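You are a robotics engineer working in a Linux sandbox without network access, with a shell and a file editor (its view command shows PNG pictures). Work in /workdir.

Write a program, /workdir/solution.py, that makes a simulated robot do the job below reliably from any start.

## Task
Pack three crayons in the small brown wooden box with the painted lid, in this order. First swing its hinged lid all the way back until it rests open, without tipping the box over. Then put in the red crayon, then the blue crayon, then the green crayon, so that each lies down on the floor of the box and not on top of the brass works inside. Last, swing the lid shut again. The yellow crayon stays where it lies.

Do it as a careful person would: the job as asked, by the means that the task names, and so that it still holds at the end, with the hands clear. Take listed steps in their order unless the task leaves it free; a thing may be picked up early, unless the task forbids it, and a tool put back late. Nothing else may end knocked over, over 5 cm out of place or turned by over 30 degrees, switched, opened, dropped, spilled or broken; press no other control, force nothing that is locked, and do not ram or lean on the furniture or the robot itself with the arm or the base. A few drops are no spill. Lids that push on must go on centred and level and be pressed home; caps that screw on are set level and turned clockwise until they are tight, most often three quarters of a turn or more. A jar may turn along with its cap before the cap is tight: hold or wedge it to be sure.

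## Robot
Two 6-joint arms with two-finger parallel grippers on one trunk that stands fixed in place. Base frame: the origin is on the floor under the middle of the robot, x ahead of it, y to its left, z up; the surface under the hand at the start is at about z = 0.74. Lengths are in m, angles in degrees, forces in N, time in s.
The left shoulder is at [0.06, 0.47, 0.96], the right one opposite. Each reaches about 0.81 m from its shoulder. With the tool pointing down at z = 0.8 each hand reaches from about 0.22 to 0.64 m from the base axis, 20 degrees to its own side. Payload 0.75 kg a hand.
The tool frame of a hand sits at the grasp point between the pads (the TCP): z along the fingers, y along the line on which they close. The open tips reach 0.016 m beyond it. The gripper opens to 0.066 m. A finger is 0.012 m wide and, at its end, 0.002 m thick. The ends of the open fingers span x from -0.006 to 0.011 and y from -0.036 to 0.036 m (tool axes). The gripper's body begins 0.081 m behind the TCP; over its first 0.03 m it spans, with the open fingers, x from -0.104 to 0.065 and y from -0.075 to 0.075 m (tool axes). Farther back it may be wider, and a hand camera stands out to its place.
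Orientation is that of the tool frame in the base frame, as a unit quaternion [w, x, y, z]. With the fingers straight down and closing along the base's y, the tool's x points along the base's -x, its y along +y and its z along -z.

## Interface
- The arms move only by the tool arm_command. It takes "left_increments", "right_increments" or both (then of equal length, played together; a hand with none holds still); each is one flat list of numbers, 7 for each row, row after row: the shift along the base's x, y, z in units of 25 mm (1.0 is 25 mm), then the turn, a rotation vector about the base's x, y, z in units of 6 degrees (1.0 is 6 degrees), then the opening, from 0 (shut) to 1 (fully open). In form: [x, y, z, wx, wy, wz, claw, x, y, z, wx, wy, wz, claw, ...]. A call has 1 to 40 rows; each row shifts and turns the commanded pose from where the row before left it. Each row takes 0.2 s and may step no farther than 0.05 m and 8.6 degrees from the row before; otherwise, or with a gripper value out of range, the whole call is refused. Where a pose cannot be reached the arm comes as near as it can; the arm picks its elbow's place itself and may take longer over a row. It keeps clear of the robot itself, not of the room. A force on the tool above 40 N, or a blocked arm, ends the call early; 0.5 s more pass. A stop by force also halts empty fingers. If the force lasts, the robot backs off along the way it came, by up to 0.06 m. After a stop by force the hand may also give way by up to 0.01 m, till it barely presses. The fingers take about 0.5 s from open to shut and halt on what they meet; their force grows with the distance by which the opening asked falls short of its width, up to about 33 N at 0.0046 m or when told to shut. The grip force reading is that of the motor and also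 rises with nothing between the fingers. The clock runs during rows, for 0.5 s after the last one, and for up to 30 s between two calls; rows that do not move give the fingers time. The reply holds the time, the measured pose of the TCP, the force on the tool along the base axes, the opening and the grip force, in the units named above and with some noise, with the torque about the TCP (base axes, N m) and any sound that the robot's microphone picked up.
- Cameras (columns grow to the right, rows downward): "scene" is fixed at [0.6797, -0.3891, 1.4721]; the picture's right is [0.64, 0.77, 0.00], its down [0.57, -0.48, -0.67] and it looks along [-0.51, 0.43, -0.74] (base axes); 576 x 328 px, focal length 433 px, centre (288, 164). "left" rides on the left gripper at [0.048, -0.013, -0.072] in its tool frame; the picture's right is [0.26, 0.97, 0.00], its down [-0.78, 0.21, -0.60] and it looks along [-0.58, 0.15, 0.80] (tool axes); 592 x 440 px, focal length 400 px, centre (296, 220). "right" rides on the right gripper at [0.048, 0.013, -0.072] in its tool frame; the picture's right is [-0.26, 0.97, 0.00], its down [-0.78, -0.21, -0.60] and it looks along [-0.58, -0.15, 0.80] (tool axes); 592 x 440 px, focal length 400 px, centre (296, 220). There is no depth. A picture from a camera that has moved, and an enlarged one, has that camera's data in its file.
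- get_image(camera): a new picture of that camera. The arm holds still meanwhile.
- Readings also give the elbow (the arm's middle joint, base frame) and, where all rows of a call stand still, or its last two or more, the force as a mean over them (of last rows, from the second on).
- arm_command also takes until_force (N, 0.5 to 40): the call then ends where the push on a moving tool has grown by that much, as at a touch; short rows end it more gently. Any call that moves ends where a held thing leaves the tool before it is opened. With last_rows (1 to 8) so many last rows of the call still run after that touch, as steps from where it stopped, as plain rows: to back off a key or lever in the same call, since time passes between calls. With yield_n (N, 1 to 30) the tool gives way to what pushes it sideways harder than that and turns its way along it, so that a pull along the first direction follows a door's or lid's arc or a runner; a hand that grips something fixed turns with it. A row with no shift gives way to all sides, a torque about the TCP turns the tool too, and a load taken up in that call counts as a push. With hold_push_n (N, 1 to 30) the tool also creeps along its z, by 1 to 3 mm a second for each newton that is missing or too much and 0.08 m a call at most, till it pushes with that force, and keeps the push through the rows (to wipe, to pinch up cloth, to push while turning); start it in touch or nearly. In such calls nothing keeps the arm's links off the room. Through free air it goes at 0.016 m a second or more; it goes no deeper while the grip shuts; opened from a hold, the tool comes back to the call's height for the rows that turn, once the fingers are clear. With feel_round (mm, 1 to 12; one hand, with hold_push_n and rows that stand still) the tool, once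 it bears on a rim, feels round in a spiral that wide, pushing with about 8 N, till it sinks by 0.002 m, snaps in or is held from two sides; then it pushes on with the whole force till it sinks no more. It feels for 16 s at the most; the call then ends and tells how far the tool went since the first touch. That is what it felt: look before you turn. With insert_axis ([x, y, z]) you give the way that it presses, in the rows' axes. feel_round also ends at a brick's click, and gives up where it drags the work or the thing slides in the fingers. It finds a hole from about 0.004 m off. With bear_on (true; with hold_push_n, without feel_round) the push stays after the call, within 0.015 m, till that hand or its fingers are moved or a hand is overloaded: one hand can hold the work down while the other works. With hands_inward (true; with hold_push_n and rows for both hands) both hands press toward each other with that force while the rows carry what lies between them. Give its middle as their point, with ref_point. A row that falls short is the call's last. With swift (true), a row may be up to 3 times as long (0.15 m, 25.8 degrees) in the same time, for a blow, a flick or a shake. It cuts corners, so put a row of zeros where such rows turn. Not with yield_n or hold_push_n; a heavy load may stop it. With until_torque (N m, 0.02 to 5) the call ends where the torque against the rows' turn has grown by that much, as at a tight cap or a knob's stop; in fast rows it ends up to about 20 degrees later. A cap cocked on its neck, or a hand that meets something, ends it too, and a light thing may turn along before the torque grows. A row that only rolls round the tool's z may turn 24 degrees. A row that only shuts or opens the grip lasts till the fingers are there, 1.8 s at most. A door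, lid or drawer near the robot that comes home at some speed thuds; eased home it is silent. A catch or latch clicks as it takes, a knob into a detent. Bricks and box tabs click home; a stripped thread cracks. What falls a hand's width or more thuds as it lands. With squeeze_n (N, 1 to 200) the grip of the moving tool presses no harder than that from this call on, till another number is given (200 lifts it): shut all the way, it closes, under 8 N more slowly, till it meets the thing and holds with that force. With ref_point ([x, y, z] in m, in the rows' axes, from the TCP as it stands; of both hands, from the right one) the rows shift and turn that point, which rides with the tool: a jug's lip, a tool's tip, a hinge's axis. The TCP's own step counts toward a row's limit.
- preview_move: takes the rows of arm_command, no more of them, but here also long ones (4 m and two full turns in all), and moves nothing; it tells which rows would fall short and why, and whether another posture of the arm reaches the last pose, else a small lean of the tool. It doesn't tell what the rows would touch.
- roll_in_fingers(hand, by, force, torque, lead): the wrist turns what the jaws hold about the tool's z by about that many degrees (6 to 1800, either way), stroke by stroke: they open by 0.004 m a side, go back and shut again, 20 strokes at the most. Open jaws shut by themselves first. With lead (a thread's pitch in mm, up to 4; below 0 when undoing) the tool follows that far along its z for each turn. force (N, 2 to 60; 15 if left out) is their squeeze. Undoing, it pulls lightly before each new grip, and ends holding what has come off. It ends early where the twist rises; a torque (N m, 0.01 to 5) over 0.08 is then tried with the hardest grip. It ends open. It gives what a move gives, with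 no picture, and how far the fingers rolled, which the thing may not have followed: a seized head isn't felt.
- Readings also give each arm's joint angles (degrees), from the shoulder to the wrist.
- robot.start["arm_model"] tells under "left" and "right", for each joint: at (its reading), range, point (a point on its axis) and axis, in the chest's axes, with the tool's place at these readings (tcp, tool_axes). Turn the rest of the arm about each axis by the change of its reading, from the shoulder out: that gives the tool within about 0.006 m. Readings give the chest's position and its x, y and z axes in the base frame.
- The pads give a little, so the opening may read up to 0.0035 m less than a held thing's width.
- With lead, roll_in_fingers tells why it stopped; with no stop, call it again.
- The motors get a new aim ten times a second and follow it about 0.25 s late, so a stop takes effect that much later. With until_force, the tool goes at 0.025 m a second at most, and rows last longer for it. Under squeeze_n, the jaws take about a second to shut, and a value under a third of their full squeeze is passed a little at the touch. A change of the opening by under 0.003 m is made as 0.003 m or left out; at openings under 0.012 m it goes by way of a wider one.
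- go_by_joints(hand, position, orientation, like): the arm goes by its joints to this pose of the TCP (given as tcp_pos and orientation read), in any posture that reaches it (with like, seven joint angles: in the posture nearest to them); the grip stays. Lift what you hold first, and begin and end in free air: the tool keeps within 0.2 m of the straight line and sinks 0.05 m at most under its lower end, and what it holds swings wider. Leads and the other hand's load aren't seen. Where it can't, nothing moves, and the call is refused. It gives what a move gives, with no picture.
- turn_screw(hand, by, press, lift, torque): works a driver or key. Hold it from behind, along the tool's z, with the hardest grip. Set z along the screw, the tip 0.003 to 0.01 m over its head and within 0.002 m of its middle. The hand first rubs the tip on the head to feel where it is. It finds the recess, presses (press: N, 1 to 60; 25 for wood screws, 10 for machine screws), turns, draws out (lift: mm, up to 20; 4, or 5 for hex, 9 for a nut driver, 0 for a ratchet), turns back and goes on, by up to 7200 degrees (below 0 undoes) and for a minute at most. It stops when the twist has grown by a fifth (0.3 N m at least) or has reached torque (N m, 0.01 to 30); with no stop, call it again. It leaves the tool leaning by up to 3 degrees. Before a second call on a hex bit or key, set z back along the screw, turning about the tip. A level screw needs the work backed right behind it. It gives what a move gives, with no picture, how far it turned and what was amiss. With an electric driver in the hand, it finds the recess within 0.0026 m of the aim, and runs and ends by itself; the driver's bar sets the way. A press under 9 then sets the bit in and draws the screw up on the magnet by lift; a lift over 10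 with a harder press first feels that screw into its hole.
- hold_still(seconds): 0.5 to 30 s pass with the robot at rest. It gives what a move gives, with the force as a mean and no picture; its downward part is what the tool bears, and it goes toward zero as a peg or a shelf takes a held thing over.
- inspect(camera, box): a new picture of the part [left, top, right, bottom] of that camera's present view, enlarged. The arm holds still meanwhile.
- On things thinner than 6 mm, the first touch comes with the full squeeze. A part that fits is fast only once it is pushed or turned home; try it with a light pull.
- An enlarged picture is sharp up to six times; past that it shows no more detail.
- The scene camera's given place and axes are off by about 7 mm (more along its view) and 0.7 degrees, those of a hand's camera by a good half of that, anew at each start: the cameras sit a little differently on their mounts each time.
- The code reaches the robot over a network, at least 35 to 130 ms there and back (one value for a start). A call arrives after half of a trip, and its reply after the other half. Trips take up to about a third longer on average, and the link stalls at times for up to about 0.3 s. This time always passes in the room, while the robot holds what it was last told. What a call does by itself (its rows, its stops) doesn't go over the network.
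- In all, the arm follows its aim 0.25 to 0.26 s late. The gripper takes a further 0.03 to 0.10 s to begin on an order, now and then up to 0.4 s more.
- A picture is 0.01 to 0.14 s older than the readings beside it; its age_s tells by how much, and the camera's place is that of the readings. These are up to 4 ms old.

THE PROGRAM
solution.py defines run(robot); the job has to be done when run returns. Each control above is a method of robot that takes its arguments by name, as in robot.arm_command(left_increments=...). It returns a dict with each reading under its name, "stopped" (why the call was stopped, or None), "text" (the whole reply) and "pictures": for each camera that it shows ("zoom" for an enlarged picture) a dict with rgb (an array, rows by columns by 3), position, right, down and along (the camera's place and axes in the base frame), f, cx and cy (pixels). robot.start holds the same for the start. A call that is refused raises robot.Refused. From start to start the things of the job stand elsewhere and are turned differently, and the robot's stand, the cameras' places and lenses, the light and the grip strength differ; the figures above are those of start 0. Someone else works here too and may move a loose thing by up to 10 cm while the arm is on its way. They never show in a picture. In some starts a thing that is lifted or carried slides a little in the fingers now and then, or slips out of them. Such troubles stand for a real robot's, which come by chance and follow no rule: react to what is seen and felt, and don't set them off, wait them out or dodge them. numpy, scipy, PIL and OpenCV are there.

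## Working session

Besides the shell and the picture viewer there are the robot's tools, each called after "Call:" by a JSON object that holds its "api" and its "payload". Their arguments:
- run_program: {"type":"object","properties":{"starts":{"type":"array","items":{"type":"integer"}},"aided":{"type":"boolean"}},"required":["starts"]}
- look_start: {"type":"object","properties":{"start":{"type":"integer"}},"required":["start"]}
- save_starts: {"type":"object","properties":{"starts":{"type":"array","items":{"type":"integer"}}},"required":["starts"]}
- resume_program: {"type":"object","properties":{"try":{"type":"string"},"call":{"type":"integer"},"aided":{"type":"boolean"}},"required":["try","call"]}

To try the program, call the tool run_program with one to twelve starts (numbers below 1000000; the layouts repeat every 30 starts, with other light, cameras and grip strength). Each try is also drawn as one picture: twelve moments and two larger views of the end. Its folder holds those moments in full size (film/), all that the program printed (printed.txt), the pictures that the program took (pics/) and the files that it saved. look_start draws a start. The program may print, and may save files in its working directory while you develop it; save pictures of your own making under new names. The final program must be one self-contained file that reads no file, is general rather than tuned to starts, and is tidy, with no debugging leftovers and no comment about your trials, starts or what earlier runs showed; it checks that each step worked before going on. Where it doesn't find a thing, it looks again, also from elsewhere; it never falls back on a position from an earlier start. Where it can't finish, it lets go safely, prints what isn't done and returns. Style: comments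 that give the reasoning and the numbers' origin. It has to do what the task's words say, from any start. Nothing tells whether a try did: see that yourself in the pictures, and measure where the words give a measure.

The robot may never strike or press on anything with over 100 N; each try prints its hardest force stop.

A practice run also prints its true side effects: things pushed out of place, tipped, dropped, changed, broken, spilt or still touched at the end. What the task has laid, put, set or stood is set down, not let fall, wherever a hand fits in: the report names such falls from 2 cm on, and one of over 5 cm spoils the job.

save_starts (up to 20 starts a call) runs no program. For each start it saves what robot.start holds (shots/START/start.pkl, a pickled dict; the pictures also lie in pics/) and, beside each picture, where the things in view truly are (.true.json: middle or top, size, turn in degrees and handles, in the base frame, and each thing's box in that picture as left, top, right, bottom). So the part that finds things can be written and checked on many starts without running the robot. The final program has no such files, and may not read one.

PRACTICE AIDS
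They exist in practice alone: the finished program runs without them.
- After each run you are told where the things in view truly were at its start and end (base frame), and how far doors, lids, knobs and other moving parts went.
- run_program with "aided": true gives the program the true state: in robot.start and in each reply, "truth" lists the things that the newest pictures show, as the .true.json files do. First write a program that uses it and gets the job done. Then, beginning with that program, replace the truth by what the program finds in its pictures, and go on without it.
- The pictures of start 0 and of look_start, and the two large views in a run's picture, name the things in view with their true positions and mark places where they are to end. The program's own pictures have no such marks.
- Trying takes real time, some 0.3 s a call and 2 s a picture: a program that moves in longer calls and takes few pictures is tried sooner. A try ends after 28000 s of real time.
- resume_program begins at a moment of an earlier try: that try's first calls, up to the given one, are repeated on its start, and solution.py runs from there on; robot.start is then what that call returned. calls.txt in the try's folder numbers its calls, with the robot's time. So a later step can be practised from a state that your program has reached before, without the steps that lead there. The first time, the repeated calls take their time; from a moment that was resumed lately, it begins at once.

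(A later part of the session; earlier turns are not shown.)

View /workdir/runs/022_start0/film.png

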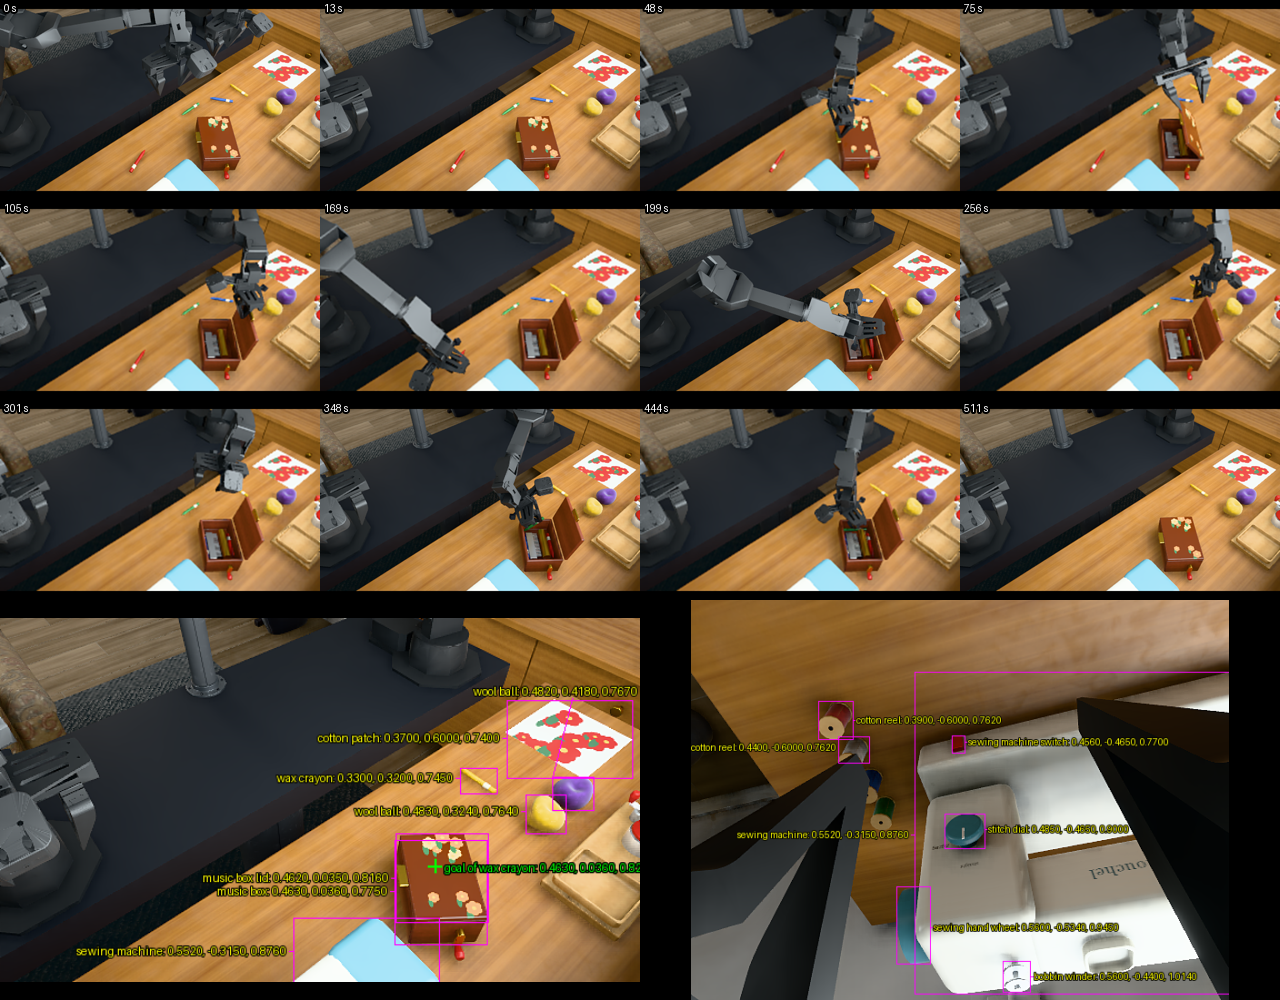

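```bash
cd /workdir; cat src/p3*.py
```

```text
# ---------------------------------------------------------------------------
# Finding things by their colours
# ---------------------------------------------------------------------------

# Range of hue in degrees and least saturation. In balanced pictures the table's hue
# is 27 to 32 and that of the box 14 to 20, or down to -10 where the window glares on it.
SHADES = {"lacquer": (-30, 23.5, 0.07), "table": (24, 37, 0.2), "brass": (40, 70, 0.12),
          "red": (-22, 10, 0.42), "blue": (198, 250, 0.3), "green": (75, 165, 0.25),
          "yellow": (37, 62, 0.4), "enamel": (165, 215, 0.09)}


def ramp(x, low, high):
    return np.clip((x - low) / (high - low), 0, 1)


def green_gain(rgb):
    """The gain on green that brings the table's hue to 30 degrees; None if little table shows."""
    red, green, blue = np.moveaxis(rgb[::3, ::3], -1, 0)
    hue = 60 * (green - blue) / np.maximum(red - blue, 1)
    wood = (blue < 0.7 * red) & (blue > 0.25 * red) & (red > 70) & (red < 245) & (np.abs(hue - 32) < 10)
    return np.median((red + blue)[wood] / 2 / green[wood]) if wood.mean() > 0.08 else None


def shade_map(view, name):
    """How much each pixel has that shade, from 0 to 1; "pale" is the log of the least channel."""
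    if name not in view.shades:
        hue, saturation, value = cv2.split(cv2.cvtColor(view.rgb, cv2.COLOR_RGB2HSV))
        if name == "pale":
            shade = np.log(view.rgb.min(-1) + 10)
        elif name == "white":
            shade = ramp(saturation, 0.25, 0.15) * ramp(value, 60, 100)
        else:
            low, high, least = SHADES[name]
            # Wood turns yellower in the shade, where it is also more saturated.
            hue = hue - 13 * (saturation - 0.55) - (low + high) / 2
            shade = (ramp((high - low) / 2 - np.abs((hue + 180) % 360 - 180), -2.5, 2.5)
                     * ramp(saturation, 0.7 * least, 1.3 * least) * ramp(saturation * value, 6, 16))
        view.shades[name] = shade.astype(np.float32)
    return view.shades[name]


def evidence(view, name, points, chance, counts=True):
    """Mean excess of a shade over chance at these points; unseen points say nothing."""
    uv = view.project(points)
    return ((sample(shade_map(view, name), uv) - chance) * (view.shows(uv, 1) & counts)).mean(-1)


def halo(view, poses, name, cuboid, gap):
    """Evidence of a shade just outside a cuboid's silhouette."""
    outer = grown(cuboid, gap)
    points = lattice(outer, (5, 5, 3))
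    points = points[(np.isclose(points, outer[0]) | np.isclose(points, outer[1])).sum(1) >= 2]
    eyes = carry(inverse(poses), origin(view.pose))[:, None]
    return evidence(view, name, carry(poses, points), 0.1, ~blocked_by(grown(cuboid, gap / 3), eyes, points))


def find_machine(views, before=None):
    """The pose of the sewing machine, the one tall thing next to the work, or None."""
    head = lattice(grown(MACHINE_HEAD, -10 * MM), (3, 3, 3))
    white = np.vstack([lattice(block((-82, 82), (-180, 197), (60, 60)), (2, 8, 1)),
                       lattice(block((-25, 25), (-170, 30), (230, 230)), (2, 4, 1))])

    def score(places):
        poses = on_table(places)
        return sum(evidence(view, "enamel", carry(poses, head), 0.3)
                   - halo(view, poses, "enamel", MACHINE_HEAD, 20 * MM)
                   + 0.5 * evidence(view, "white", carry(poses, white), 0.6)
                   - evidence(view, "table", carry(poses, white), 0)
                   + halo(view, poses, "table", MACHINE_BED, 20 * MM) for view in views)

    place, value = optimise(score, scatter([0.3, -0.8, -np.pi], [0.9, 0.8, np.pi], 8000),
                            [0.04, 0.04, 0.3], rounds=7, keep=40)
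    return on_table(place) if value > 0.55 else before


def box_score(view, poses, lid_angle):
    """How much a picture looks like the box in each of these poses: about 0.7 at best."""
    walls = lattice(grown(BODY, -6 * MM), (5, 4, 2))
    walls = walls[(np.abs(walls[:, :2]) > 0.8 * BODY[1, :2]).any(1)]
    plain = np.vstack([lattice(block((-72, 72), (-47, -36), (80, 80)), (6, 2, 1)),
                       lattice(block((-8, 22), (-15, 47), (80, 80)), (2, 4, 1))])
    flowers = np.array([(-60, 37, 81), (-72, 15, 81), (-60, -8, 81), (-37, 28, 81), (-50, 3, 81)]) * MM
    tab = lattice(block((-16, 16), (-65, -59), (78, 78)), (6, 2, 1))
    lids, shut = poses @ lid_pose(lid_angle), lid_angle < 20 * DEG
    wood = np.concatenate([carry(poses, walls), carry(lids, plain)], axis=1)
    around = np.array([BODY[0], LID[1]]) if shut else BODY
    marks = (-evidence(view, "lacquer", carry(lids, flowers), 0.5) if shut
             else evidence(view, "brass", carry(poses, BARREL_AXIS + along_crayon(range(-40, 41, 20))), 0.2))
    body = (evidence(view, "lacquer", wood, 0.25) - 0.4 * evidence(view, "red", wood, 0)
            + 0.3 * evidence(view, "white", carry(lids, plain), 0)   # glare can bleach the whole lid
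            - halo(view, poses, "lacquer", around, 12 * MM))
    return body + ramp(body, 0, 0.2) * (0.2 * halo(view, poses, "table", around, 12 * MM) + 0.15 * marks
                                        + 0.2 * evidence(view, "brass", carry(lids, tab), 0.3))


def find_box(views, lid_angle):
    """The box's most likely x, y and turn within the arms' reach, and its score."""
    def score(places):
        return sum(box_score(view, on_table(places), lid_angle) for view in views)

    place, _ = optimise(score, scatter([0.2, -0.5, -np.pi], [0.8, 0.5, np.pi], 4000), [0.02, 0.02, 0.4], 2)
    return optimise(score, place + scatter([-0.035, -0.035, -np.pi], [0.035, 0.035, np.pi], 3000),
                    [0.006, 0.006, 0.12], keep=40)


def crayon_score(view, colour, poses, seen=None):
    """How much a picture looks like a crayon in each of these poses: 1 at best, 0 if unseen."""
    wax = along_crayon([-42, -37, -13, -6, 1, 8, 15, 22, 29, 35, 40])
    band = along_crayon([-28, -25, -22])
    axis = carry(poses, np.vstack([wax, band, along_crayon([-53, -60, 52, 59])]))
    across = unit(np.cross(poses[:, :3, 0], origin(poses) - origin(view.pose)))[:, None]
    flanks = [axis[:, 1:12:2] + side * 11 * MM * across for side in (-1, 1)]
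    points = np.concatenate([axis, *flanks], axis=1)
    uv = view.project(points)
    shown = view.shows(uv, 1) & (seen(points) if seen else True)
    shade, pale = sample(shade_map(view, colour), uv), sample(shade_map(view, "pale"), uv)
    on_wax, on_band, outside = slice(0, 11), slice(11, 14), slice(14, None)
    wax_pale = (pale * shown)[:, on_wax].sum(1) / np.maximum(shown[:, on_wax].sum(1), 1)
    paper = ramp(pale[:, on_band] - wax_pale[:, None], 0.2, 1.0) * (1 - 0.5 * shade[:, on_band])
    coloured = ((shade - 0.35) * shown)[:, on_wax].mean(1)
    return (coloured + np.clip(coloured, 0, 0.5) * ((paper - 0.3) * shown[:, on_band]).mean(1)
            - 0.8 * (shade * shown)[:, outside].mean(1))


def find_crayon_on_table(view, colour):
    """The place (as for crayon_pose) and score of the best match within the arms' reach."""
    rows, columns = np.nonzero((shade_map(view, colour) > 0.5) & (view.hidden == 0))
    spots = view.at_height(np.stack([columns, rows], axis=1), TABLE_Z + CRAYON_RADIUS)
    spots = spots[distance_to(block((150, 800), (-600, 600), (0, 1000)), spots) < 0]
    if len(spots) < 8:
        return None, 0.0
    # One seed for each 6 mm of table, so that a near blotch cannot crowd out a far crayon.
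    spots = spots[np.unique(np.rint(spots / (6 * MM)), axis=0, return_index=True)[1]]
    spots = spots[::1 + len(spots) // 1200]
    seeds = np.array([[*spot, heading, 0] for spot in spots for heading in np.arange(24) * 15 * DEG])
    around = lattice(block((-40, 40), (-20, 20), (-5, -5)), (4, 2, 1))

    def score(places):
        # The cloth's flowers and leaves have the crayons' colours too, but no table around them.
        poses = crayon_pose(places)
        return crayon_score(view, colour, poses) + 0.4 * evidence(view, "table", carry(poses, around), 1)

    return optimise(score, seeds, [4 * MM, 4 * MM, 0, 7 * DEG, 0], keep=60)


def find_crayon_in_box(views, colour, box, seen):
    """The same for a crayon lying or leaning anywhere in the box; seen belongs to each view."""
    def score(places):
        poses = crayon_pose(places)
        sunk = np.maximum(3 * MM - distance_to_box(carry(poses, along_crayon([-38, -12, 12, 34]))), 0).max(1)
        return np.mean([crayon_score(view, colour, box @ poses, shown) for view, shown in zip(views, seen)],
                       axis=0) - 40 * sunk

    lying = [[*middle, np.arctan2(*inward[:2]) + way, 0] for middle, inward in SLOTS.values() for way in (0, np.pi)]
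    spread = np.array([14 * MM, 7 * MM, 5 * MM, 5 * DEG, 2 * DEG])
    crowds = (np.vstack([place + scatter(-spread * [1, 1, 0, 1, 1], spread, 250) for place in lying]),
              scatter([-0.07, -0.05, 0.025, -np.pi, -0.8], [0.07, 0.05, 0.078, np.pi, 0.8], 20000))
    place, value = max((optimise(score, crowd, [4 * MM, 4 * MM, 4 * MM, 8 * DEG, 8 * DEG], 7, keep=50)
                        for crowd in crowds), key=lambda found: found[1])
    return crayon_place(box @ crayon_pose(place)), value
```

Call:
{"api": "run_program", "payload": {"starts": [1,2,4,5], "aided": true}}

```text
start 1: the program ran to its end; ended at 587 s after 197 calls; force stops 0; side effects: none; picture: runs/023_start1/film.png
truly, at the start (base frame, m): music box lid middle [0.522, -0.011, 0.816], turned to -0.0 degrees (shut 0.0, open 100.0); wax crayon middle [0.275, -0.161, 0.745], turned -21.0 degrees; music box middle [0.522, -0.012, 0.775], turned 171.0 degrees; wax crayon middle [0.342, 0.138, 0.745], turned -107.0 degrees; wax crayon middle [0.382, -0.08, 0.745], turned 162.0 degrees; sewing run button middle [0.555, -0.26, 0.93], slid to -0.0 (shut 0.0, open 0.003); music box crank middle [0.424, -0.014, 0.769], turned to -0.0 degrees (shut 0.0, open 360.0); sewing needle bar middle [0.604, -0.255, 0.875], slid to 0.0004 (shut 0.0, open 0.022); presser foot middle [0.621, -0.214, 0.858], slid to 0.0003 (shut 0.0, open 0.016); wax crayon middle [0.38, 0.27, 0.745], turned 90.0 degrees; sewing machine middle [0.602, -0.365, 0.876], turned -90.0 degrees; stitch dial middle [0.535, -0.515, 0.9], turned to 0.0 degrees (shut 0.0, open 180.0); bobbin winder middle [0.61, -0.49, 1.014], slid to 0.0 (shut 0.0, open 0.02)
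truly, at the end (base frame, m): music box lid middle [0.525, -0.015, 0.816], turned to -0.0 degrees (shut 0.0, open 100.0); music box middle [0.525, -0.017, 0.775], turned 171.0 degrees; wax crayon middle [0.518, -0.057, 0.765], turned 81.0 degrees; wax crayon middle [0.46, -0.005, 0.765], turned -9.0 degrees; stitch dial middle [0.535, -0.515, 0.9], turned to 0.0 degrees (shut 0.0, open 180.0); bobbin winder middle [0.61, -0.49, 1.014], slid to 0.0 (shut 0.0, open 0.02); sewing run button middle [0.555, -0.26, 0.93], slid to -0.0 (shut 0.0, open 0.003); sewing hand wheel middle [0.61, -0.584, 0.945], turned to 0.0 degrees (shut 0.0, open 360.0); wax crayon middle [0.38, 0.27, 0.745], turned 90.0 degrees; sewing machine middle [0.602, -0.365, 0.876], turned -90.0 degrees; sewing machine switch middle [0.506, -0.515, 0.77], turned to -10.0 degrees (shut -10.0, open 10.0); wool ball middle [0.533, 0.274, 0.764], turned 91.0 degrees; cotton reel middle [0.44, -0.65, 0.762], turned 90.0 degrees; cotton reel middle [0.49, -0.65, 0.762], turned 90.0 degrees; presser foot middle [0.621, -0.214, 0.858], slid to 0.0003 (shut 0.0, open 0.016)
truly, parts that move: music box lid turns from 0 (shut) to 100 (open) degrees: -0 at the start, -0 to 100 on the way, -0 at the end; sewing run button slides from 0 (shut) to 3 (open) mm: -0 at the start, -0 to -0 on the way, -0 at the end; music box crank turns from 0 (shut) to 360 (open) degrees: -0 at the start, -0 to -0 on the way, -0 at the end; sewing needle bar slides from 0 (shut) to 22 (open) mm: 0.4 at the start, 0.4 to 0.4 on the way, 0.4 at the end; presser foot slides from 0 (shut) to 16 (open) mm: 0.3 at the start, 0.3 to 0.3 on the way, 0.3 at the end; stitch dial turns from 0 (shut) to 180 (open) degrees: 0 at the start,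 0 to 0 on the way, 0 at the end; bobbin winder slides from 0 (shut) to 20 (open) mm: 0 at the start, 0 to 0 on the way, 0 at the end; wool winder crank turns from 0 (shut) to 360 (open) degrees: 0 at the start, 0 to 0 on the way, 0 at the end
Setback: no hand can bring the red crayon into the box
calls 198 cpu 110

start 2: the program ran to its end; ended at 681 s after 247 calls; force stops 0; side effects: none; picture: runs/023_start2/film.png
truly, at the start (base frame, m): music box lid middle [0.425, -0.006, 0.816], turned to -0.0 degrees (shut 0.0, open 100.0); wax crayon middle [0.322, -0.229, 0.745], turned 45.0 degrees; music box middle [0.426, -0.006, 0.775], turned -77.0 degrees; wax crayon middle [0.299, 0.152, 0.745], turned -78.0 degrees; wax crayon middle [0.319, -0.09, 0.745], turned 159.0 degrees; sewing run button middle [0.505, -0.31, 0.93], slid to -0.0 (shut 0.0, open 0.003); music box crank middle [0.466, -0.095, 0.769], turned to -0.0 degrees (shut 0.0, open 360.0); wax crayon middle [0.33, 0.22, 0.745], turned 90.0 degrees; presser foot middle [0.571, -0.264, 0.858], slid to 0.0003 (shut 0.0, open 0.016); wool ball middle [0.483, 0.224, 0.764], turned 91.0 degrees
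truly, at the end (base frame, m): music box lid middle [0.429, -0.002, 0.816], turned to -0.0 degrees (shut 0.0, open 100.0); wax crayon middle [0.391, -0.02, 0.765], turned -167.0 degrees; music box middle [0.43, -0.002, 0.775], turned -77.0 degrees; wax crayon middle [0.47, 0.007, 0.765], turned 13.0 degrees; wax crayon middle [0.443, -0.067, 0.765], turned 103.0 degrees; sewing run button middle [0.505, -0.31, 0.93], slid to -0.0 (shut 0.0, open 0.003); stitch dial middle [0.485, -0.565, 0.9], turned to 0.0 degrees (shut 0.0, open 180.0); sewing machine middle [0.552, -0.415, 0.876], turned -90.0 degrees; sewing hand wheel middle [0.56, -0.634, 0.945], turned to 0.0 degrees (shut 0.0, open 360.0); sewing machine switch middle [0.456, -0.565, 0.77], turned to -10.0 degrees (shut -10.0, open 10.0); presser foot middle [0.571, -0.264, 0.858], slid to 0.0003 (shut 0.0, open 0.016); cotton reel middle [0.39, -0.7, 0.762], turned 90.0 degrees
truly, parts that move: music box lid turns from 0 (shut) to 100 (open) degrees: -0 at the start, -0 to 100 on the way, -0 at the end; sewing run button slides from 0 (shut) to 3 (open) mm: -0 at the start, -0 to -0 on the way, -0 at the end; music box crank turns from 0 (shut) to 360 (open) degrees: -0 at the start, -0.1 to -0 on the way, -0.1 at the end; presser foot slides from 0 (shut) to 16 (open) mm: 0.3 at the start, 0.3 to 0.3 on the way, 0.3 at the end; wool winder crank turns from 0 (shut) to 360 (open) degrees: 0 at the start, 0 to 0 on the way, 0 at the end; winder cone turns from 0 (shut) to 360 (open) degrees: 0 at the start, 0 to 0 on the way, 0 at the end; stitch dial turns from 0 (shut) to 180 (open) degrees: 0 at the start, 0 to 0 on the way, 0 at the end; sewing machine switch turns from -10 (shut) to 10 (open) degrees: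 -10 at the start, -10 to -10 on the way, -10 at the end
Setback: a pose was out of reach
Setback: a pose was out of reach
Setback: a pose was out of reach
calls 248 cpu 138

start 4: the program ran to its end; ended at 1021 s after 350 calls; force stops 3, the hardest at 40 N; side effects: none; picture: runs/023_start4/film.png
truly, at the start (base frame, m): music box lid middle [0.447, 0.082, 0.816], turned to -0.0 degrees (shut 0.0, open 100.0); wax crayon middle [0.398, -0.167, 0.745], turned 112.0 degrees; music box middle [0.447, 0.083, 0.775], turned 3.0 degrees; wax crayon middle [0.314, 0.154, 0.745], turned -17.0 degrees; wax crayon middle [0.381, -0.013, 0.745], turned -67.0 degrees; sewing run button middle [0.555, -0.26, 0.93], slid to -0.0 (shut 0.0, open 0.003); sewing needle bar middle [0.604, -0.255, 0.875], slid to 0.0004 (shut 0.0, open 0.022); presser foot middle [0.621, -0.214, 0.858], slid to 0.0003 (shut 0.0, open 0.016); wax crayon middle [0.38, 0.27, 0.745], turned 90.0 degrees; music box crank middle [0.542, 0.105, 0.769], turned to -0.0 degrees (shut 0.0, open 360.0); wool ball middle [0.533, 0.274, 0.764], turned 91.0 degrees; sewing machine middle [0.602, -0.365, 0.876], turned -90.0 degrees
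truly, at the end (base frame, m): music box lid middle [0.463, 0.2, 0.866], turned to 100.0 degrees (shut 0.0, open 100.0); wax crayon middle [0.459, 0.167, 0.765], turned 77.0 degrees; music box middle [0.446, 0.131, 0.775], turned -14.0 degrees; wax crayon middle [0.433, 0.092, 0.765], turned 76.0 degrees; wax crayon middle [0.381, 0.145, 0.765], turned 166.0 degrees; stitch dial middle [0.535, -0.515, 0.9], turned to 0.0 degrees (shut 0.0, open 180.0); sewing run button middle [0.555, -0.26, 0.93], slid to -0.0 (shut 0.0, open 0.003); wax crayon middle [0.38, 0.27, 0.745], turned 90.0 degrees; sewing hand wheel middle [0.61, -0.584, 0.945], turned to 0.0 degrees (shut 0.0, open 360.0); cotton patch middle [0.42, 0.55, 0.74], its own corners [[0.32, 0.65, 0.74], [0.32, 0.45, 0.74], [0.52, 0.45, 0.74], [0.52, 0.65, 0.74]], 100% lying open; sewing machine middle [0.602, -0.365, 0.876], turned -90.0 degrees; sewing machine switch middle [0.506, -0.515, 0.77], turned to -10.0 degrees (shut -10.0, open 10.0); wool ball middle [0.532, 0.368, 0.767], turned 90.0 degrees; wool ball middle [0.533, 0.274, 0.764], turned 91.0 degrees; cotton reel middle [0.44, -0.65, 0.762], turned 90.0 degrees; music box barrel middle [0.45, 0.148, 0.778], turned to -7.5 degrees (shut 0.0, open 360.0)
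truly, parts that move: music box lid turns from 0 (shut) to 100 (open) degrees: -0 at the start, -0 to 100 on the way, 100 at the end; sewing run button slides from 0 (shut) to 3 (open) mm: -0 at the start, -0 to -0 on the way, -0 at the end; sewing needle bar slides from 0 (shut) to 22 (open) mm: 0.4 at the start, 0.4 to 0.4 on the way, 0.4 at the end; presser foot slides from 0 (shut) to 16 (open) mm: 0.3 at the start, 0.3 to 0.3 on the way, 0.3 at the end; music box crank turns from 0 (shut) to 360 (open) degrees: -0 at the start, -36.7 to -0 on the way, -29.9 at the end; wool winder crank turns from 0 (shut) to 360 (open) degrees: 0 at the start, 0 to 0 on the way, 0 at the end; sewing machine switch turns from -10 (shut) to 10 (open) degrees: -10 at the start, -10 to -10 on the way, -10 at the end; winder cone turns from 0 (shut) to 360 (open) degrees: 0 at the start, 0 to 0 on the way, 0 at the end
Setback: a pose was out of reach
Setback: stopped in row 1 (right hand): the force on the tool passed its limit at 40 N (the readings are from after the
Setback: stopped in row 4 (right hand): the force on the tool passed its limit at 40 N (the readings are from after the
Setback: stopped in row 19 (right hand): the force on the tool passed its limit at 40 N (the readings are from after th
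Setback: a pose was out of reach
Not done: pack the green crayon, shut the lid
calls 351 cpu 137

start 5: the program ran to its end; ended at 533 s after 189 calls; force stops 0; side effects: none; picture: runs/023_start5/film.png
truly, at the start (base frame, m): music box lid middle [0.485, 0.069, 0.816], turned to -0.0 degrees (shut 0.0, open 100.0); wax crayon middle [0.359, -0.199, 0.745], turned 155.0 degrees; music box middle [0.486, 0.068, 0.775], turned -157.0 degrees; wax crayon middle [0.327, 0.205, 0.745], turned -9.0 degrees; wax crayon middle [0.313, 0.119, 0.745], turned -65.0 degrees; music box crank middle [0.405, 0.013, 0.769], turned to -0.0 degrees (shut 0.0, open 360.0); sewing run button middle [0.555, -0.26, 0.93], slid to -0.0 (shut 0.0, open 0.003); sewing needle bar middle [0.604, -0.255, 0.875], slid to 0.0004 (shut 0.0, open 0.022); presser foot middle [0.621, -0.214, 0.858], slid to 0.0003 (shut 0.0, open 0.016); wax crayon middle [0.38, 0.27, 0.745], turned 90.0 degrees; wool ball middle [0.533, 0.274, 0.764], turned 91.0 degrees; sewing machine middle [0.603, -0.365, 0.876], turned -90.0 degrees
truly, at the end (base frame, m): music box lid middle [0.488, 0.067, 0.816], turned to -0.0 degrees (shut 0.0, open 100.0); wax crayon middle [0.463, 0.101, 0.765], turned 113.0 degrees; music box middle [0.488, 0.066, 0.775], turned -157.0 degrees; wax crayon middle [0.503, 0.029, 0.765], turned 113.0 degrees; wax crayon middle [0.549, 0.093, 0.765], turned 23.0 degrees; stitch dial middle [0.535, -0.515, 0.9], turned to 0.0 degrees (shut 0.0, open 180.0); bobbin winder middle [0.61, -0.49, 1.014], slid to 0.0 (shut 0.0, open 0.02); sewing hand wheel middle [0.61, -0.583, 0.945], turned to 0.0 degrees (shut 0.0, open 360.0); sewing machine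 middle [0.603, -0.365, 0.876], turned -90.0 degrees; wax crayon middle [0.38, 0.27, 0.745], turned 90.0 degrees; sewing machine switch middle [0.506, -0.515, 0.77], turned to -10.0 degrees (shut -10.0, open 10.0); sewing needle bar middle [0.604, -0.255, 0.875], slid to 0.0004 (shut 0.0, open 0.022); cotton reel middle [0.44, -0.65, 0.762], turned 90.0 degrees; cotton reel middle [0.49, -0.65, 0.762], turned 90.0 degrees; presser foot middle [0.621, -0.214, 0.858], slid to 0.0003 (shut 0.0, open 0.016)
truly, parts that move: music box lid turns from 0 (shut) to 100 (open) degrees: -0 at the start, -0 to 100 on the way, -0 at the end; music box crank turns from 0 (shut) to 360 (open) degrees: -0 at the start, -0 to -0 on the way, -0 at the end; sewing run button slides from 0 (shut) to 3 (open) mm: -0 at the start, -0 to -0 on the way, -0 at the end; sewing needle bar slides from 0 (shut) to 22 (open) mm: 0.4 at the start, 0.4 to 0.4 on the way, 0.4 at the end; presser foot slides from 0 (shut) to 16 (open) mm: 0.3 at the start, 0.3 to 0.3 on the way, 0.3 at the end; wool winder crank turns from 0 (shut) to 360 (open) degrees: 0 at the start, 0 to 0 on the way, 0 at the end; stitch dial turns from 0 (shut) to 180 (open) degrees: 0 at the start, 0 to 0 on the way, 0 at the end; bobbin winder slides from 0 (shut) to 20 (open) mm: 0 at the start, 0 to 0 on the way, 0 at the end
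calls 190 cpu 88
```

```bash
cd /workdir; cat > dev/n.sh <<'E'
#!/bin/bash
# n.sh run [from] [to] : condensed notes
awk -v a=${2:-0} -v b=${3:-99999} '$1>=a && $1<=b' /workdir/runs/$1/notes.txt | grep -v -E "^ *[0-9]+ +(press (left|right)|pinch (left|right)|push (left|right)|snap|far |notice [a-z]+ 0 None)" | sed 's/ inbox / /g' | cut -c1-${W:-175}
E
chmod +x dev/n.sh; dev/n.sh 023_start4 40 | grep -v -E "notice|track" | head -120
```

```text
 42 ## Done: open the lid
 45 on table red 1 [-57.7 -252 5 -160 -0] err [1.1 -0.4 0] yaw 0 dip -0/0
 45 direct red 0.483 right rear [-0.582 2.35 -35] 0.303
 52 hover 1 [-58.2 -251 5 -159 -0] err [0.8 0.4 0] yaw 1 dip -0/0
 55 down miss [-0.5 2 -0.4] 0.3 F [3.9 2.5 5.3]
 56 grip 0.0095 miss [-0.9 1.1 -0.5] 0.2 F [4.2 4.2 0.8]
 57 entry 0.424 [-0.581 41.3 -31.9 48.1]
 62 hold 0.906 [1.01 -0.106 -0.419 0.0494 0.0333] [3.2 25 128 177 41.1] err [-0.3 0.5 -1.3] yaw -22 dip 41/50 true [7 24 129] z [93 164]
 64 hold 1 [0.0555 -0.0507 -0.294 0.00836 -0.162] [-4.8 31.7 86.4 176 41.5] err [-1.4 0.1 -0.6] yaw -22 dip 41/50 true [0 31 87] z [52 123]
 65 inserted box [452 84 1] lid 99.2 /[99.3] err [2.8 -0.6] -1.2 [-12.8 37.3 54.5 176 41.5] err [-1.5 -0.4 -1.5] yaw -22 dip 41/50 true [-8 37 56] z [20 91] miss [1.5 -0.5 -0.
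 74 in box red 1 [2.5 38.4 31.1 177 -3] err [-0 -3.5 6.1] yaw -3 dip -3/0 true [4 41 25] z [20 31]
 74 in box red [0.951 0.765] [2.3 40.2 29.7 179 0.7] err [0 -4.1 4.7] yaw -0 dip 1/0 true [4 41 25] z [20 31]
 74 ## Done: pack the red crayon
 77 on table blue 1 [-134 76.5 5 71.1 0] err [0.7 0.2 0] yaw -0 dip 0/0 true [-133 74 5] z [0 11]
 77 direct blue 0.405 left front [-0.39 9.13 -35] -0.08
 84 hover 0.848 [-133 74 5 71.3 0] err [1.4 -1 0] yaw -0 dip 0/0 true [-133 74 5] z [0 11]
 86 down miss [-0.4 -0.7 -1.5] 0.2 F [-0.3 -0.8 4.9]
 87 grip 0.0095 miss [-0.4 -0.6 -1.4] 0.2 F [-1.5 1.5 -0.5]
 88 entry 0.349 [0.514 45.4 0.404 47]
 93 hold 0.969 [0.222 0.00235 -0.0548 0.013 -0.384] [4.5 -32.3 134 -179 45.9] err [0.2 -0.6 0.4] yaw 1 dip 46/46 true [6 -34 134] z [98 171]
 95 hold 0.719 [-0.0337 -0.0338 -0.117 0.0177 -0.76] [-5.4 -37.4 87.9 -180 46.4] err [1.1 -1.5 0.9] yaw 0 dip 46/46 true [-5 -38 87] z [51 123]
 96 inserted box [451 83 1] lid 99.8 /[99.3] err [1.7 -2] -1.0 [-14.8 -41.6 56.1 180 45.4] err [1.7 -1.8 1.1] yaw -0 dip 45/45 true [-15 -41 55] z [20 91] miss [0.7 0.2 -0] 0.
105 in box blue 1 [-4.7 -42.8 25.3 -180 -2.6] err [1.6 -2.4 0.3] yaw 0 dip -3/0 true [-5 -41 25] z [20 31]
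105 in box blue [0.938 0.914] [-5.2 -40.6 28.5 180 -3.7] err [1.1 -0.9 3.5] yaw -0 dip -4/0 true [-5 -41 25] z [20 31]
105 ## Done: pack the blue crayon
108 on table green 1 [-71 -97.3 5 21.3 -0] err [1 -2.6 0] yaw 0 dip -0/0 true [-71 -96 5] z [0 11]
108 direct green 0.414 right far end [-0.99 6.03 -35] 0.0174
116 hover 1 [-71.6 -96.3 5 21.4 0] err [0.7 -1.6 0] yaw 0 dip 0/0 true [-71 -96 5] z [0 11]
119 down miss [1 0.7 -0.8] 0.3 F [-4.2 -6.6 4.8]
120 grip 0.0095 miss [0.9 0.6 -0.6] 0.1 F [-2.2 -3.4 0.1]
121 entry 0.391 [0.429 46.5 -0.258 47]
126 hold 0.706 [-0.374 0.00557 -0.219 0.0128 -1.09] [-56 9.5 134 -89.1 47.4] err [1.6 -0.4 0] yaw 0 dip 47/46 true [-56 9 134] z [98 171]
129 ## Setback: a pose was out of reach
134 hold 0.706 [-0.0816 -0.0458 0.254 -0.00237 1.59] [159 282 33.2 -158 -0.6] err [0.8 -0.7 -0.8] yaw -0 dip -1/1 true [-78 -101 34] z [28 40]
136 laid miss [1.1 1.2 -0.1] 0.6 F [-6.3 -8.9 6.6]
144 in box green 0 [-65.6 1 28.5 -91.3 7] err [-54.5 47.1 3.5] yaw 89 dip 7/0 true [-4 -42 25] z [20 31]
144 in box green [0 0] [-65.6 1 28.5 -91.3 7] err [-54.5 47.1 3.5] yaw 89 dip 7/0 true [-4 -42 25] z [20 31]
146 on table green 1 [-76.1 -133 5 28.2 0] err [2.4 -1.3 0] yaw -0 dip 0/0 true [-75 -132 5] z [0 11]
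146 direct green 0.484 right far end [-0.939 -4.56 -35] 0.236
149 hover 1 [-76.4 -133 5 28.3 0] err [2.2 -0.9 0] yaw -0 dip 0/0 true [-75 -132 5] z [0 11]
153 down miss [-0.6 -0.5 -1.6] 0.3 F [-11.1 -16.1 5.6]
154 grip 0.0095 miss [-0 0.6 -1.8] 0.4 F [11.5 16.5 0.1]
155 entry 0.437 [0.129 47.1 0.197 47]
160 hold 0.706 [0.444 0.0279 0.189 0.0289 -0.597] [-54.1 13.4 137 -88.9 48.2] err [1.7 -1.3 -0.6] yaw -0 dip 48/48 true [-53 13 138] z [101 175]
165 hold 0.706 [-0.00937 0.0108 0.0478 0.025 -0.243] [-62.2 -0.5 89.1 -92.2 47.6] err [1.4 -1.4 -0.9] yaw -2 dip 48/47 true [-61 -0 90] z [53 127]
166 inserted box [470 112 -5] lid 99.3 /[100] err [2.5 -1.3] -0.2 [-65.9 -10.8 58.3 -89.7 47.4] err [1.8 -2.3 0.3] yaw 0 dip 47/47 true [-65 -10 58] z [22 95] miss [0.9 -0.3 1
176 in box green 1 [-67.1 -0.4 32.7 -89.3 15.1] err [2 2.6 -9.3] yaw 1 dip 15/22 true [-67 -4 42] z [20 64]
176 in box green [0.914 0.847] [-67.1 -2.5 37.8 -90.7 19.2] err [1.9 1.3 -4.2] yaw -0 dip 19/22 true [-67 -4 42] z [20 64]
187 press 20 [-61.5 6.56 47.8]
188 press 20 [-59 5.44 46]
189 ## Setback: stopped in row 1 (right hand): the force on the tool passed its limit at 40 N (the readings are from after the stop); the commanded pose is now the measured on
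196 in box green 1 [-64 0.8 27.8 -89.3 6.5] err [3.7 2.1 -14.2] yaw -9 dip 7/33 true [-65 -2 42] z [20 63]
196 in box green [0.743 0.815] [-64.7 -2.1 36.7 -90.3 14.8] err [3.4 0.8 -5.3] yaw -10 dip 15/33 true [-65 -2 42] z [20 63]
207 press 20 [-60.5 3.42 27.4]
208 press 20 [-60.4 3.67 27.4]
214 in box green 1 [-66.8 -1.1 42.4 -91.9 26.6] err [2.3 1 -0.6] yaw -8 dip 27/27 true [-65 -3 43] z [21 65]
214 in box green [0.988 0.861] [-64.5 -2.8 44 -91.3 23.9] err [2.1 0.1 1] yaw -8 dip 24/27 true [-65 -3 43] z [21 65]
223 press 20 [-59.7 4.23 46.4]
224 press 20 [-60.1 -1.12 27.2]
225 press 20 [-60.1 3.35 26.5]
226 press 20 [-60.1 3.71 26.5]
232 in box green 1 [-66.8 -0.7 31.7 -87.2 1.4] err [2.7 1 -11.3] yaw -3 dip 1/26 true [-65 -2 43] z [21 65]
232 in box green [0.716 0.519] [-65.5 -1 34.9 -90.4 6.9] err [4.4 0.6 -8.1] yaw -6 dip 7/26 true [-65 -2 43] z [21 65]
244 press 20 [-60.2 -1.4 27.4]
245 ## Setback: stopped in row 4 (right hand): the force on the tool passed its limit at 40 N (the readings are from after the stop); the commanded pose is now the measured on
252 in box green 1 [-66.2 -1.6 34.3 -90.5 9.4] err [2.5 0.1 -8.7] yaw -8 dip 9/28 true [-65 -2 43] z [21 65]
252 in box green [0.848 0.808] [-65.1 -2.2 40.4 -90.9 18.5] err [3.4 -0.6 -2.6] yaw -8 dip 18/28 true [-65 -2 43] z [21 65]
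262 ## Setback: stopped in row 19 (right hand): the force on the tool passed its limit at 40 N (the readings are from after the stop); the commanded pose is now the measured o
269 in box green 1 [-63.9 -1.4 31.9 -90.5 11] err [4.4 0.6 -10.1] yaw -9 dip 11/31 true [-64 -2 42] z [21 64]
269 in box green [0.815 0.988] [-64.5 -2.1 39.2 -91 17.3] err [4.3 0.2 -2.8] yaw -10 dip 17/31 true [-64 -2 42] z [21 64]
278 press 20 [-60.7 -0.537 27.7]
279 press 20 [-60.6 3.8 27.2]
280 press 20 [-60.7 4.39 27.2]
286 in box green 1 [-66.5 -2.6 38.8 -91.4 15.5] err [3 -0.7 -3.2] yaw -2 dip 16/21 true [-66 -2 42] z [21 64]
286 in box green [0.934 0.877] [-66.3 -2.6 40.9 -90.8 20.1] err [2.4 -0.7 -1.1] yaw -1 dip 20/21 true [-66 -2 42] z [21 64]
296 press 20 [-60.8 6.5 47]
297 press 20 [-60.7 0.512 29.1]
298 press 20 [-60.7 4.79 28.8]
304 in box green 1 [-66.2 0.3 30 -88.7 11.3] err [2.6 1 -13] yaw -6 dip 11/28 true [-65 -1 43] z [21 65]
304 in box green [0.864 0.766] [-65 -1.7 39.4 -90.9 17] err [3.5 -0.3 -3.6] yaw -8 dip 17/28 true [-65 -1 43] z [21 65]
315 press 20 [-60.2 -0.517 28.6]
316 press 20 [-59.2 3.59 28.3]
319 ## Setback: a pose was out of reach
324 in box green 1 [-65.1 1 36.6 -90 17.7] err [3.2 1.8 -6.4] yaw -8 dip 18/31 true [-65 -2 43] z [21 64]
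324 in box green [0.864 0.852] [-64.3 -2.5 41.7 -91.1 19.1] err [3.1 -0.5 -1.3] yaw -9 dip 19/31 true [-65 -2 43] z [21 64]
341 press 20 [-68 3.86 45.9]
342 press 20 [-68.8 4.18 43.9]
343 press 20 [-68.6 4.28 41.8]
344 press 20 [-68.2 4.05 40.2]
345 press 20 [-68.4 4.54 38.5]
346 press 20 [-68.4 4.53 36.6]
347 press 20 [-68.2 5.16 31.1]
348 press 20 [-67.3 4.84 30.8]
350 ## Not done: pack the green crayon, shut the lid
```

```bash
cd /workdir; awk '$1>=108 && $1<=166' runs/023_start4/notes.txt | grep -E "track|far|Setback|route|view" | cut -c1-150; echo; dev/n.sh 023_start2 | grep -B6 -A2 "Setback" | cut -c1-150; echo;  dev/n.sh 023_start1 | grep -B6 -A6 "Setback" | cut -c1-150; grep "in box" runs/023_start[125]/notes.txt | grep "\[0\|\[1" | cut -c10-170
```

```text
108    press left far end 0.3 [12.4 -2.85 -77.7 3.62 28]
108    press right far end 0.349 [22.1 -5.18 -84.8 3.93 28]
108 direct green 0.414 right far end [-0.99 6.03 -35] 0.0174
110 track right 0.902 box [450 84 2] lid 99.5 /[99.3] err [1 -1.2] -0.4
112 track right 0.807 box [450 84 2] lid 99.6 /[99.3] err [0.9 -1] -0.0
123 track scene 0.879 box [451 83 1] lid 99.5 /[99.3] err [1.7 -1.9] -0.7
125 track scene 0.851 box [451 83 1] lid 99.4 /[99.3] err [1.7 -1.9] -0.8
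126   far 0.358 0.722
126 track right 0.722 box [528 267 182] lid 99.4 /[99.3] err [85 179] 179.5
129 ## Setback: a pose was out of reach
142   far 0.445 0
142 track right 0 box [528 267 182] lid 99.4 /[100] err [46.2 158] -173.5
144   far 0.502 0.696
144 track right 0.696 box [471 113 -5] lid 99.4 /[100] err [2.8 0.1] 0.4
146    press left far end 0.298 [15 -2.48 -78.1 3.46 28]
146    press right far end 0.611 [30.5 -6.5 90.5 4.58 28]
146 direct green 0.484 right far end [-0.939 -4.56 -35] 0.236
157 track scene 0.804 box [471 112 -5] lid 99.4 /[100] err [2.6 -1.3] -0.1
159   far 0.542 0.732
159 track scene 0.732 box [470 111 -5] lid 99.3 /[100] err [2.5 -1.3] -0.2
160   far 0.342 0
160 track right 0 box [470 111 -5] lid 99.3 /[100] err [2.5 -1.3] -0.2
165 track right 1 box [470 112 -5] lid 99.3 /[100] err [2.5 -1.3] -0.2

 79 track left 0.802 box [432 -4 -77] lid 100.0 /[100] err [1.8 2.2] 0.1
 81 track left 0.962 box [432 -4 -77] lid 100.2 /[100] err [1.7 2.2] 0.1
 84 hover 1 [-181 -91.1 5.1 88.7 -0] err [3.2 -1.1 0.1] yaw -0 dip -0/0
 86 down miss [2.4 -2.8 -1.4] 0.4 F [-7.4 11.2 4.5]
 87 grip 0.0094 miss [2.6 -2.7 -1.4] 0.3 F [2 -3.1 -0.6]
 88 entry 0.681 [-0.887 26 -38.8 47.2]
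 89 ## Setback: a pose was out of reach
 92 hold 0.982 [0.545 0.0168 -0.117 -0.131 0.124] [-180 -92.4 39.8 89.2 -0] err [3 -0.8 0.8] yaw -1 dip -0/1
 94 laid miss [-1 0 0.7] 0.3 F [0.1 -1.6 12.3]
--
103 notice yellow 1 [0.332 0.217 0.745 3.08 0]
103 direct blue 0.722 left rear [0.663 3.98 -27.7] 0.861
106 hover 1 [-181 -91.9 5 89.2 -0] err [3.2 -0.6 0] yaw -1 dip -0/0
108 down miss [-1.1 0.2 -2.2] 0.3 F [-1.6 1.9 5.5]
109 grip 0.0094 miss [-1.1 0.4 -2.2] 0.3 F [1.5 -3.2 -0.3]
110 entry 0.772 [-0.951 25.4 -39 47.4]
111 ## Setback: a pose was out of reach
114 hold 0.982 [0.332 0.0893 0.651 0.0543 0.718] [-180 -95 39.3 88.9 -0.8] err [3.3 -1 0.3] yaw -1 dip -1/1
116 laid miss [2 -4 1.1] 1.0 F [-1.2 1 8.1]
--
125 notice yellow 0.366 [0.336 0.213 0.745 3.15 0]
125 direct blue 0.7 left rear [0.49 4.68 -28.4] 0.503
128 hover 0.963 [-176 -90.6 5 89 -0] err [3.7 -1.1 0] yaw -1 dip -0/0 true [-176 -92 5] z [0 11]
130 down miss [0.8 -1.2 -0.9] 0.2 F [-6.4 9.4 6.2]
131 grip 0.0094 miss [0.4 -1.6 -0.9] 0.3 F [3.2 -2.7 0.4]
132 entry 0.573 [-0.0644 25.7 -39.9 47.3]
133 ## Setback: a pose was out of reach
136 hold 0.982 [-0.335 0.00256 -0.298 -0.14 0.428] [-177 -93 39.1 89.6 -0.2] err [4.2 -1 1.1] yaw -0 dip -0/1
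138 laid miss [2 -1.8 0.6] 0.6 F [-8.8 10.9 7.7]

 72 track right 0.98 box [527 -17 -189] lid 100.5 /[100] err [-3.3 0.3] -0.1
 74 track right 1 box [527 -17 -189] lid 100.4 /[100] err [-3 0.6] -0.3
 74 in box red 1 [6.7 -38.6 35.1 0.1 7.8] err [0.5 -3.9 10.1] yaw -0 dip 8/0 true [5 -42 25] z [20 31]
 74 in box red [0.988 0.926] [5 -40.7 31.3 -0.2 1.5] err [0.9 -3.4 6.3] yaw -1 dip 1/0 true [5 -42 25] z [20 31]
 74 direct red 28.5 left rear [0.432 -9.04 -20.7] 17.4
 76 relay 25.2 left left [0.575 -1.66 14.3] 16.7 [0.402 0.18 0.745 2.79 -0]
 76 ## Setback: no hand can bring the red crayon into the box
 77 notice red -0.112 [0.403 -0.0305 0.745 0.548 0]
 79 notice red 0.0505 [0.345 0.461 0.745 4.4 0]
 81 notice red 0.0152 [0.521 0.0197 0.745 6.11 0]
 84 notice red 0.0509 [0.412 -0.00466 0.745 5.62 0]
 86 notice red 0 [0.252 -0.109 0.745 0.164 0]
 88 track right 1 box [525 -18 -189] lid 99.8 /[100] err [-1.5 1.9] -0.4
start1/notes.txt: 74 in box red 1 inbox [6.7 -38.6 35.1 0.1 7.8] err [0.5 -3.9 10.1] yaw -0 dip 8/0 true inbox [5 -42 25] z [20 31]
start1/notes.txt: 74 in box red [0.988 0.926] inbox [5 -40.7 31.3 -0.2 1.5] err [0.9 -3.4 6.3] yaw -1 dip 1/0 true inbox [5 -42 25] z [20 31]
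start1/notes.txt: 90 in box red [0.883 0.947] inbox [5.4 -41 27.8 0.1 0.7] err [1.1 -4.5 2.8] yaw -0 dip 1/0 true inbox [5 -42 25] z [20 31]
start1/notes.txt:122 in box blue 1 inbox [1.5 39.8 25.1 1 -0.9] err [1.9 -0.6 0.1] yaw 1 dip -1/0 true inbox [1 42 25] z [20 31]
start1/notes.txt:122 in box blue [0.963 0.642] inbox [1.6 41.4 28.2 0.2 0.3] err [1.9 -0.8 3.2] yaw 0 dip 0/0 true inbox [1 42 25] z [20 31]
start1/notes.txt:153 in box green 1 inbox [67.1 -3.3 34.5 -90.8 4.3] err [1.9 -1.7 -7.5] yaw -1 dip 4/22 true inbox [67 -3 42] z [20 64]
start1/notes.txt:153 in box green [0.901 0.864] inbox [66.8 -3.2 39.3 -89.5 17.8] err [2.2 -1.8 -2.7] yaw 1 dip 18/22 true inbox [67 -3 42] z [20 64]
start1/notes.txt:179 in box green 1 inbox [67.1 0.5 31.7 -90.4 -7.3] err [0.3 -4.3 6.7] yaw -0 dip -7/0 true inbox [66 -2 25] z [20 31]
start1/notes.txt:179 in box green [0.926 0.987] inbox [65.8 -2.5 27.6 -89.9 -0.3] err [0.9 -3.2 2.6] yaw 0 dip -0/0 true inbox [66 -2 25] z [20 31]
start2/notes.txt: 73 in box red [0.728 0.889] inbox [8.8 -42 27.4 0.1 -2.1] err [1.9 -0.7 2.4] yaw 0 dip -2/0 true inbox [9 -42 25] z [20 31]
start2/notes.txt:101 in box blue [0 0] inbox [8.5 28.8 23.8 -0.3 0.3] err [71.4 15.5 -1.2] yaw -0 dip 0/0 true inbox [9 -42 25] z [20 31]
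start2/notes.txt:123 in box blue [0 0] inbox [-0.3 28.5 24.4 176 -2] err [69.3 23.8 -0.6] yaw 176 dip -2/0 true inbox [9 -42 25] z [20 31]
start2/notes.txt:145 in box blue [0 0] inbox [8.5 29.3 24.8 -1.1 1.5] err [71.9 15.4 -0.2] yaw -1 dip 1/0 true inbox [9 -42 25] z [20 31]
start2/notes.txt:173 in box blue 1 inbox [3.6 41.2 26.7 178 1.2] err [2.9 -5.2 1.7] yaw -2 dip 1/0 true inbox [0 42 25] z [20 31]
start2/notes.txt:173 in box blue [0.975 0.778] inbox [-0.2 40.7 27.5 179 2.6] err [1.2 -2.4 2.5] yaw -1 dip 3/0 true inbox [0 42 25] z [20 31]
start2/notes.txt:205 in box green [0.864 0.844] inbox [66.7 -3.5 41.1 -89.2 20.8] err [3.4 -0.9 -0.9] yaw 1 dip 21/22 true inbox [67 -2 42] z [20 64]
start2/notes.txt:230 in box green [1 1] inbox [66.1 -2.8 27 -89.3 0.6] err [2.8 -2 2] yaw 1 dip 1/0 true inbox [66 -2 25] z [20 31]
start5/notes.txt: 78 in box red 1 inbox [10.3 -42.2 32.2 2.5 -8.7] err [-1.5 0.6 7.2] yaw 2 dip -9/0 true inbox [9 -42 25] z [20 31]
start5/notes.txt: 78 in box red [0.975 0.909] inbox [10.3 -41.3 29.4 -0.1 0.4] err [-2 -0.2 4.4] yaw -0 dip 0/0 true inbox [9 -42 25] z [20 31]
start5/notes.txt:113 in box blue 1 inbox [-0.1 39.4 26.2 -0.2 4.1] err [-1.2 3.2 1.2] yaw -0 dip 4/0 true inbox [1 40 25] z [20 31]
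start5/notes.txt:113 in box blue [0.778 0.617] inbox [0.7 40.7 26.1 -0.6 2.5] err [-2 2.9 1.1] yaw -1 dip 3/0 true inbox [1 40 25] z [20 31]
start5/notes.txt:142 in box green [0.914 0.728] inbox [-65.9 -3.2 42.9 -90.6 20.9] err [-3 1.9 0.9] yaw -1 dip 21/22 true inbox [-67 -3 42] z [20 64]
start5/notes.txt:167 in box green [0.951 0.963] inbox [-65.7 -3.2 27.7 -90.8 1.8] err [-3.3 3.1 2.7] yaw -1 dip 2/0 true inbox [-67 -1 25] z [20 31]
```

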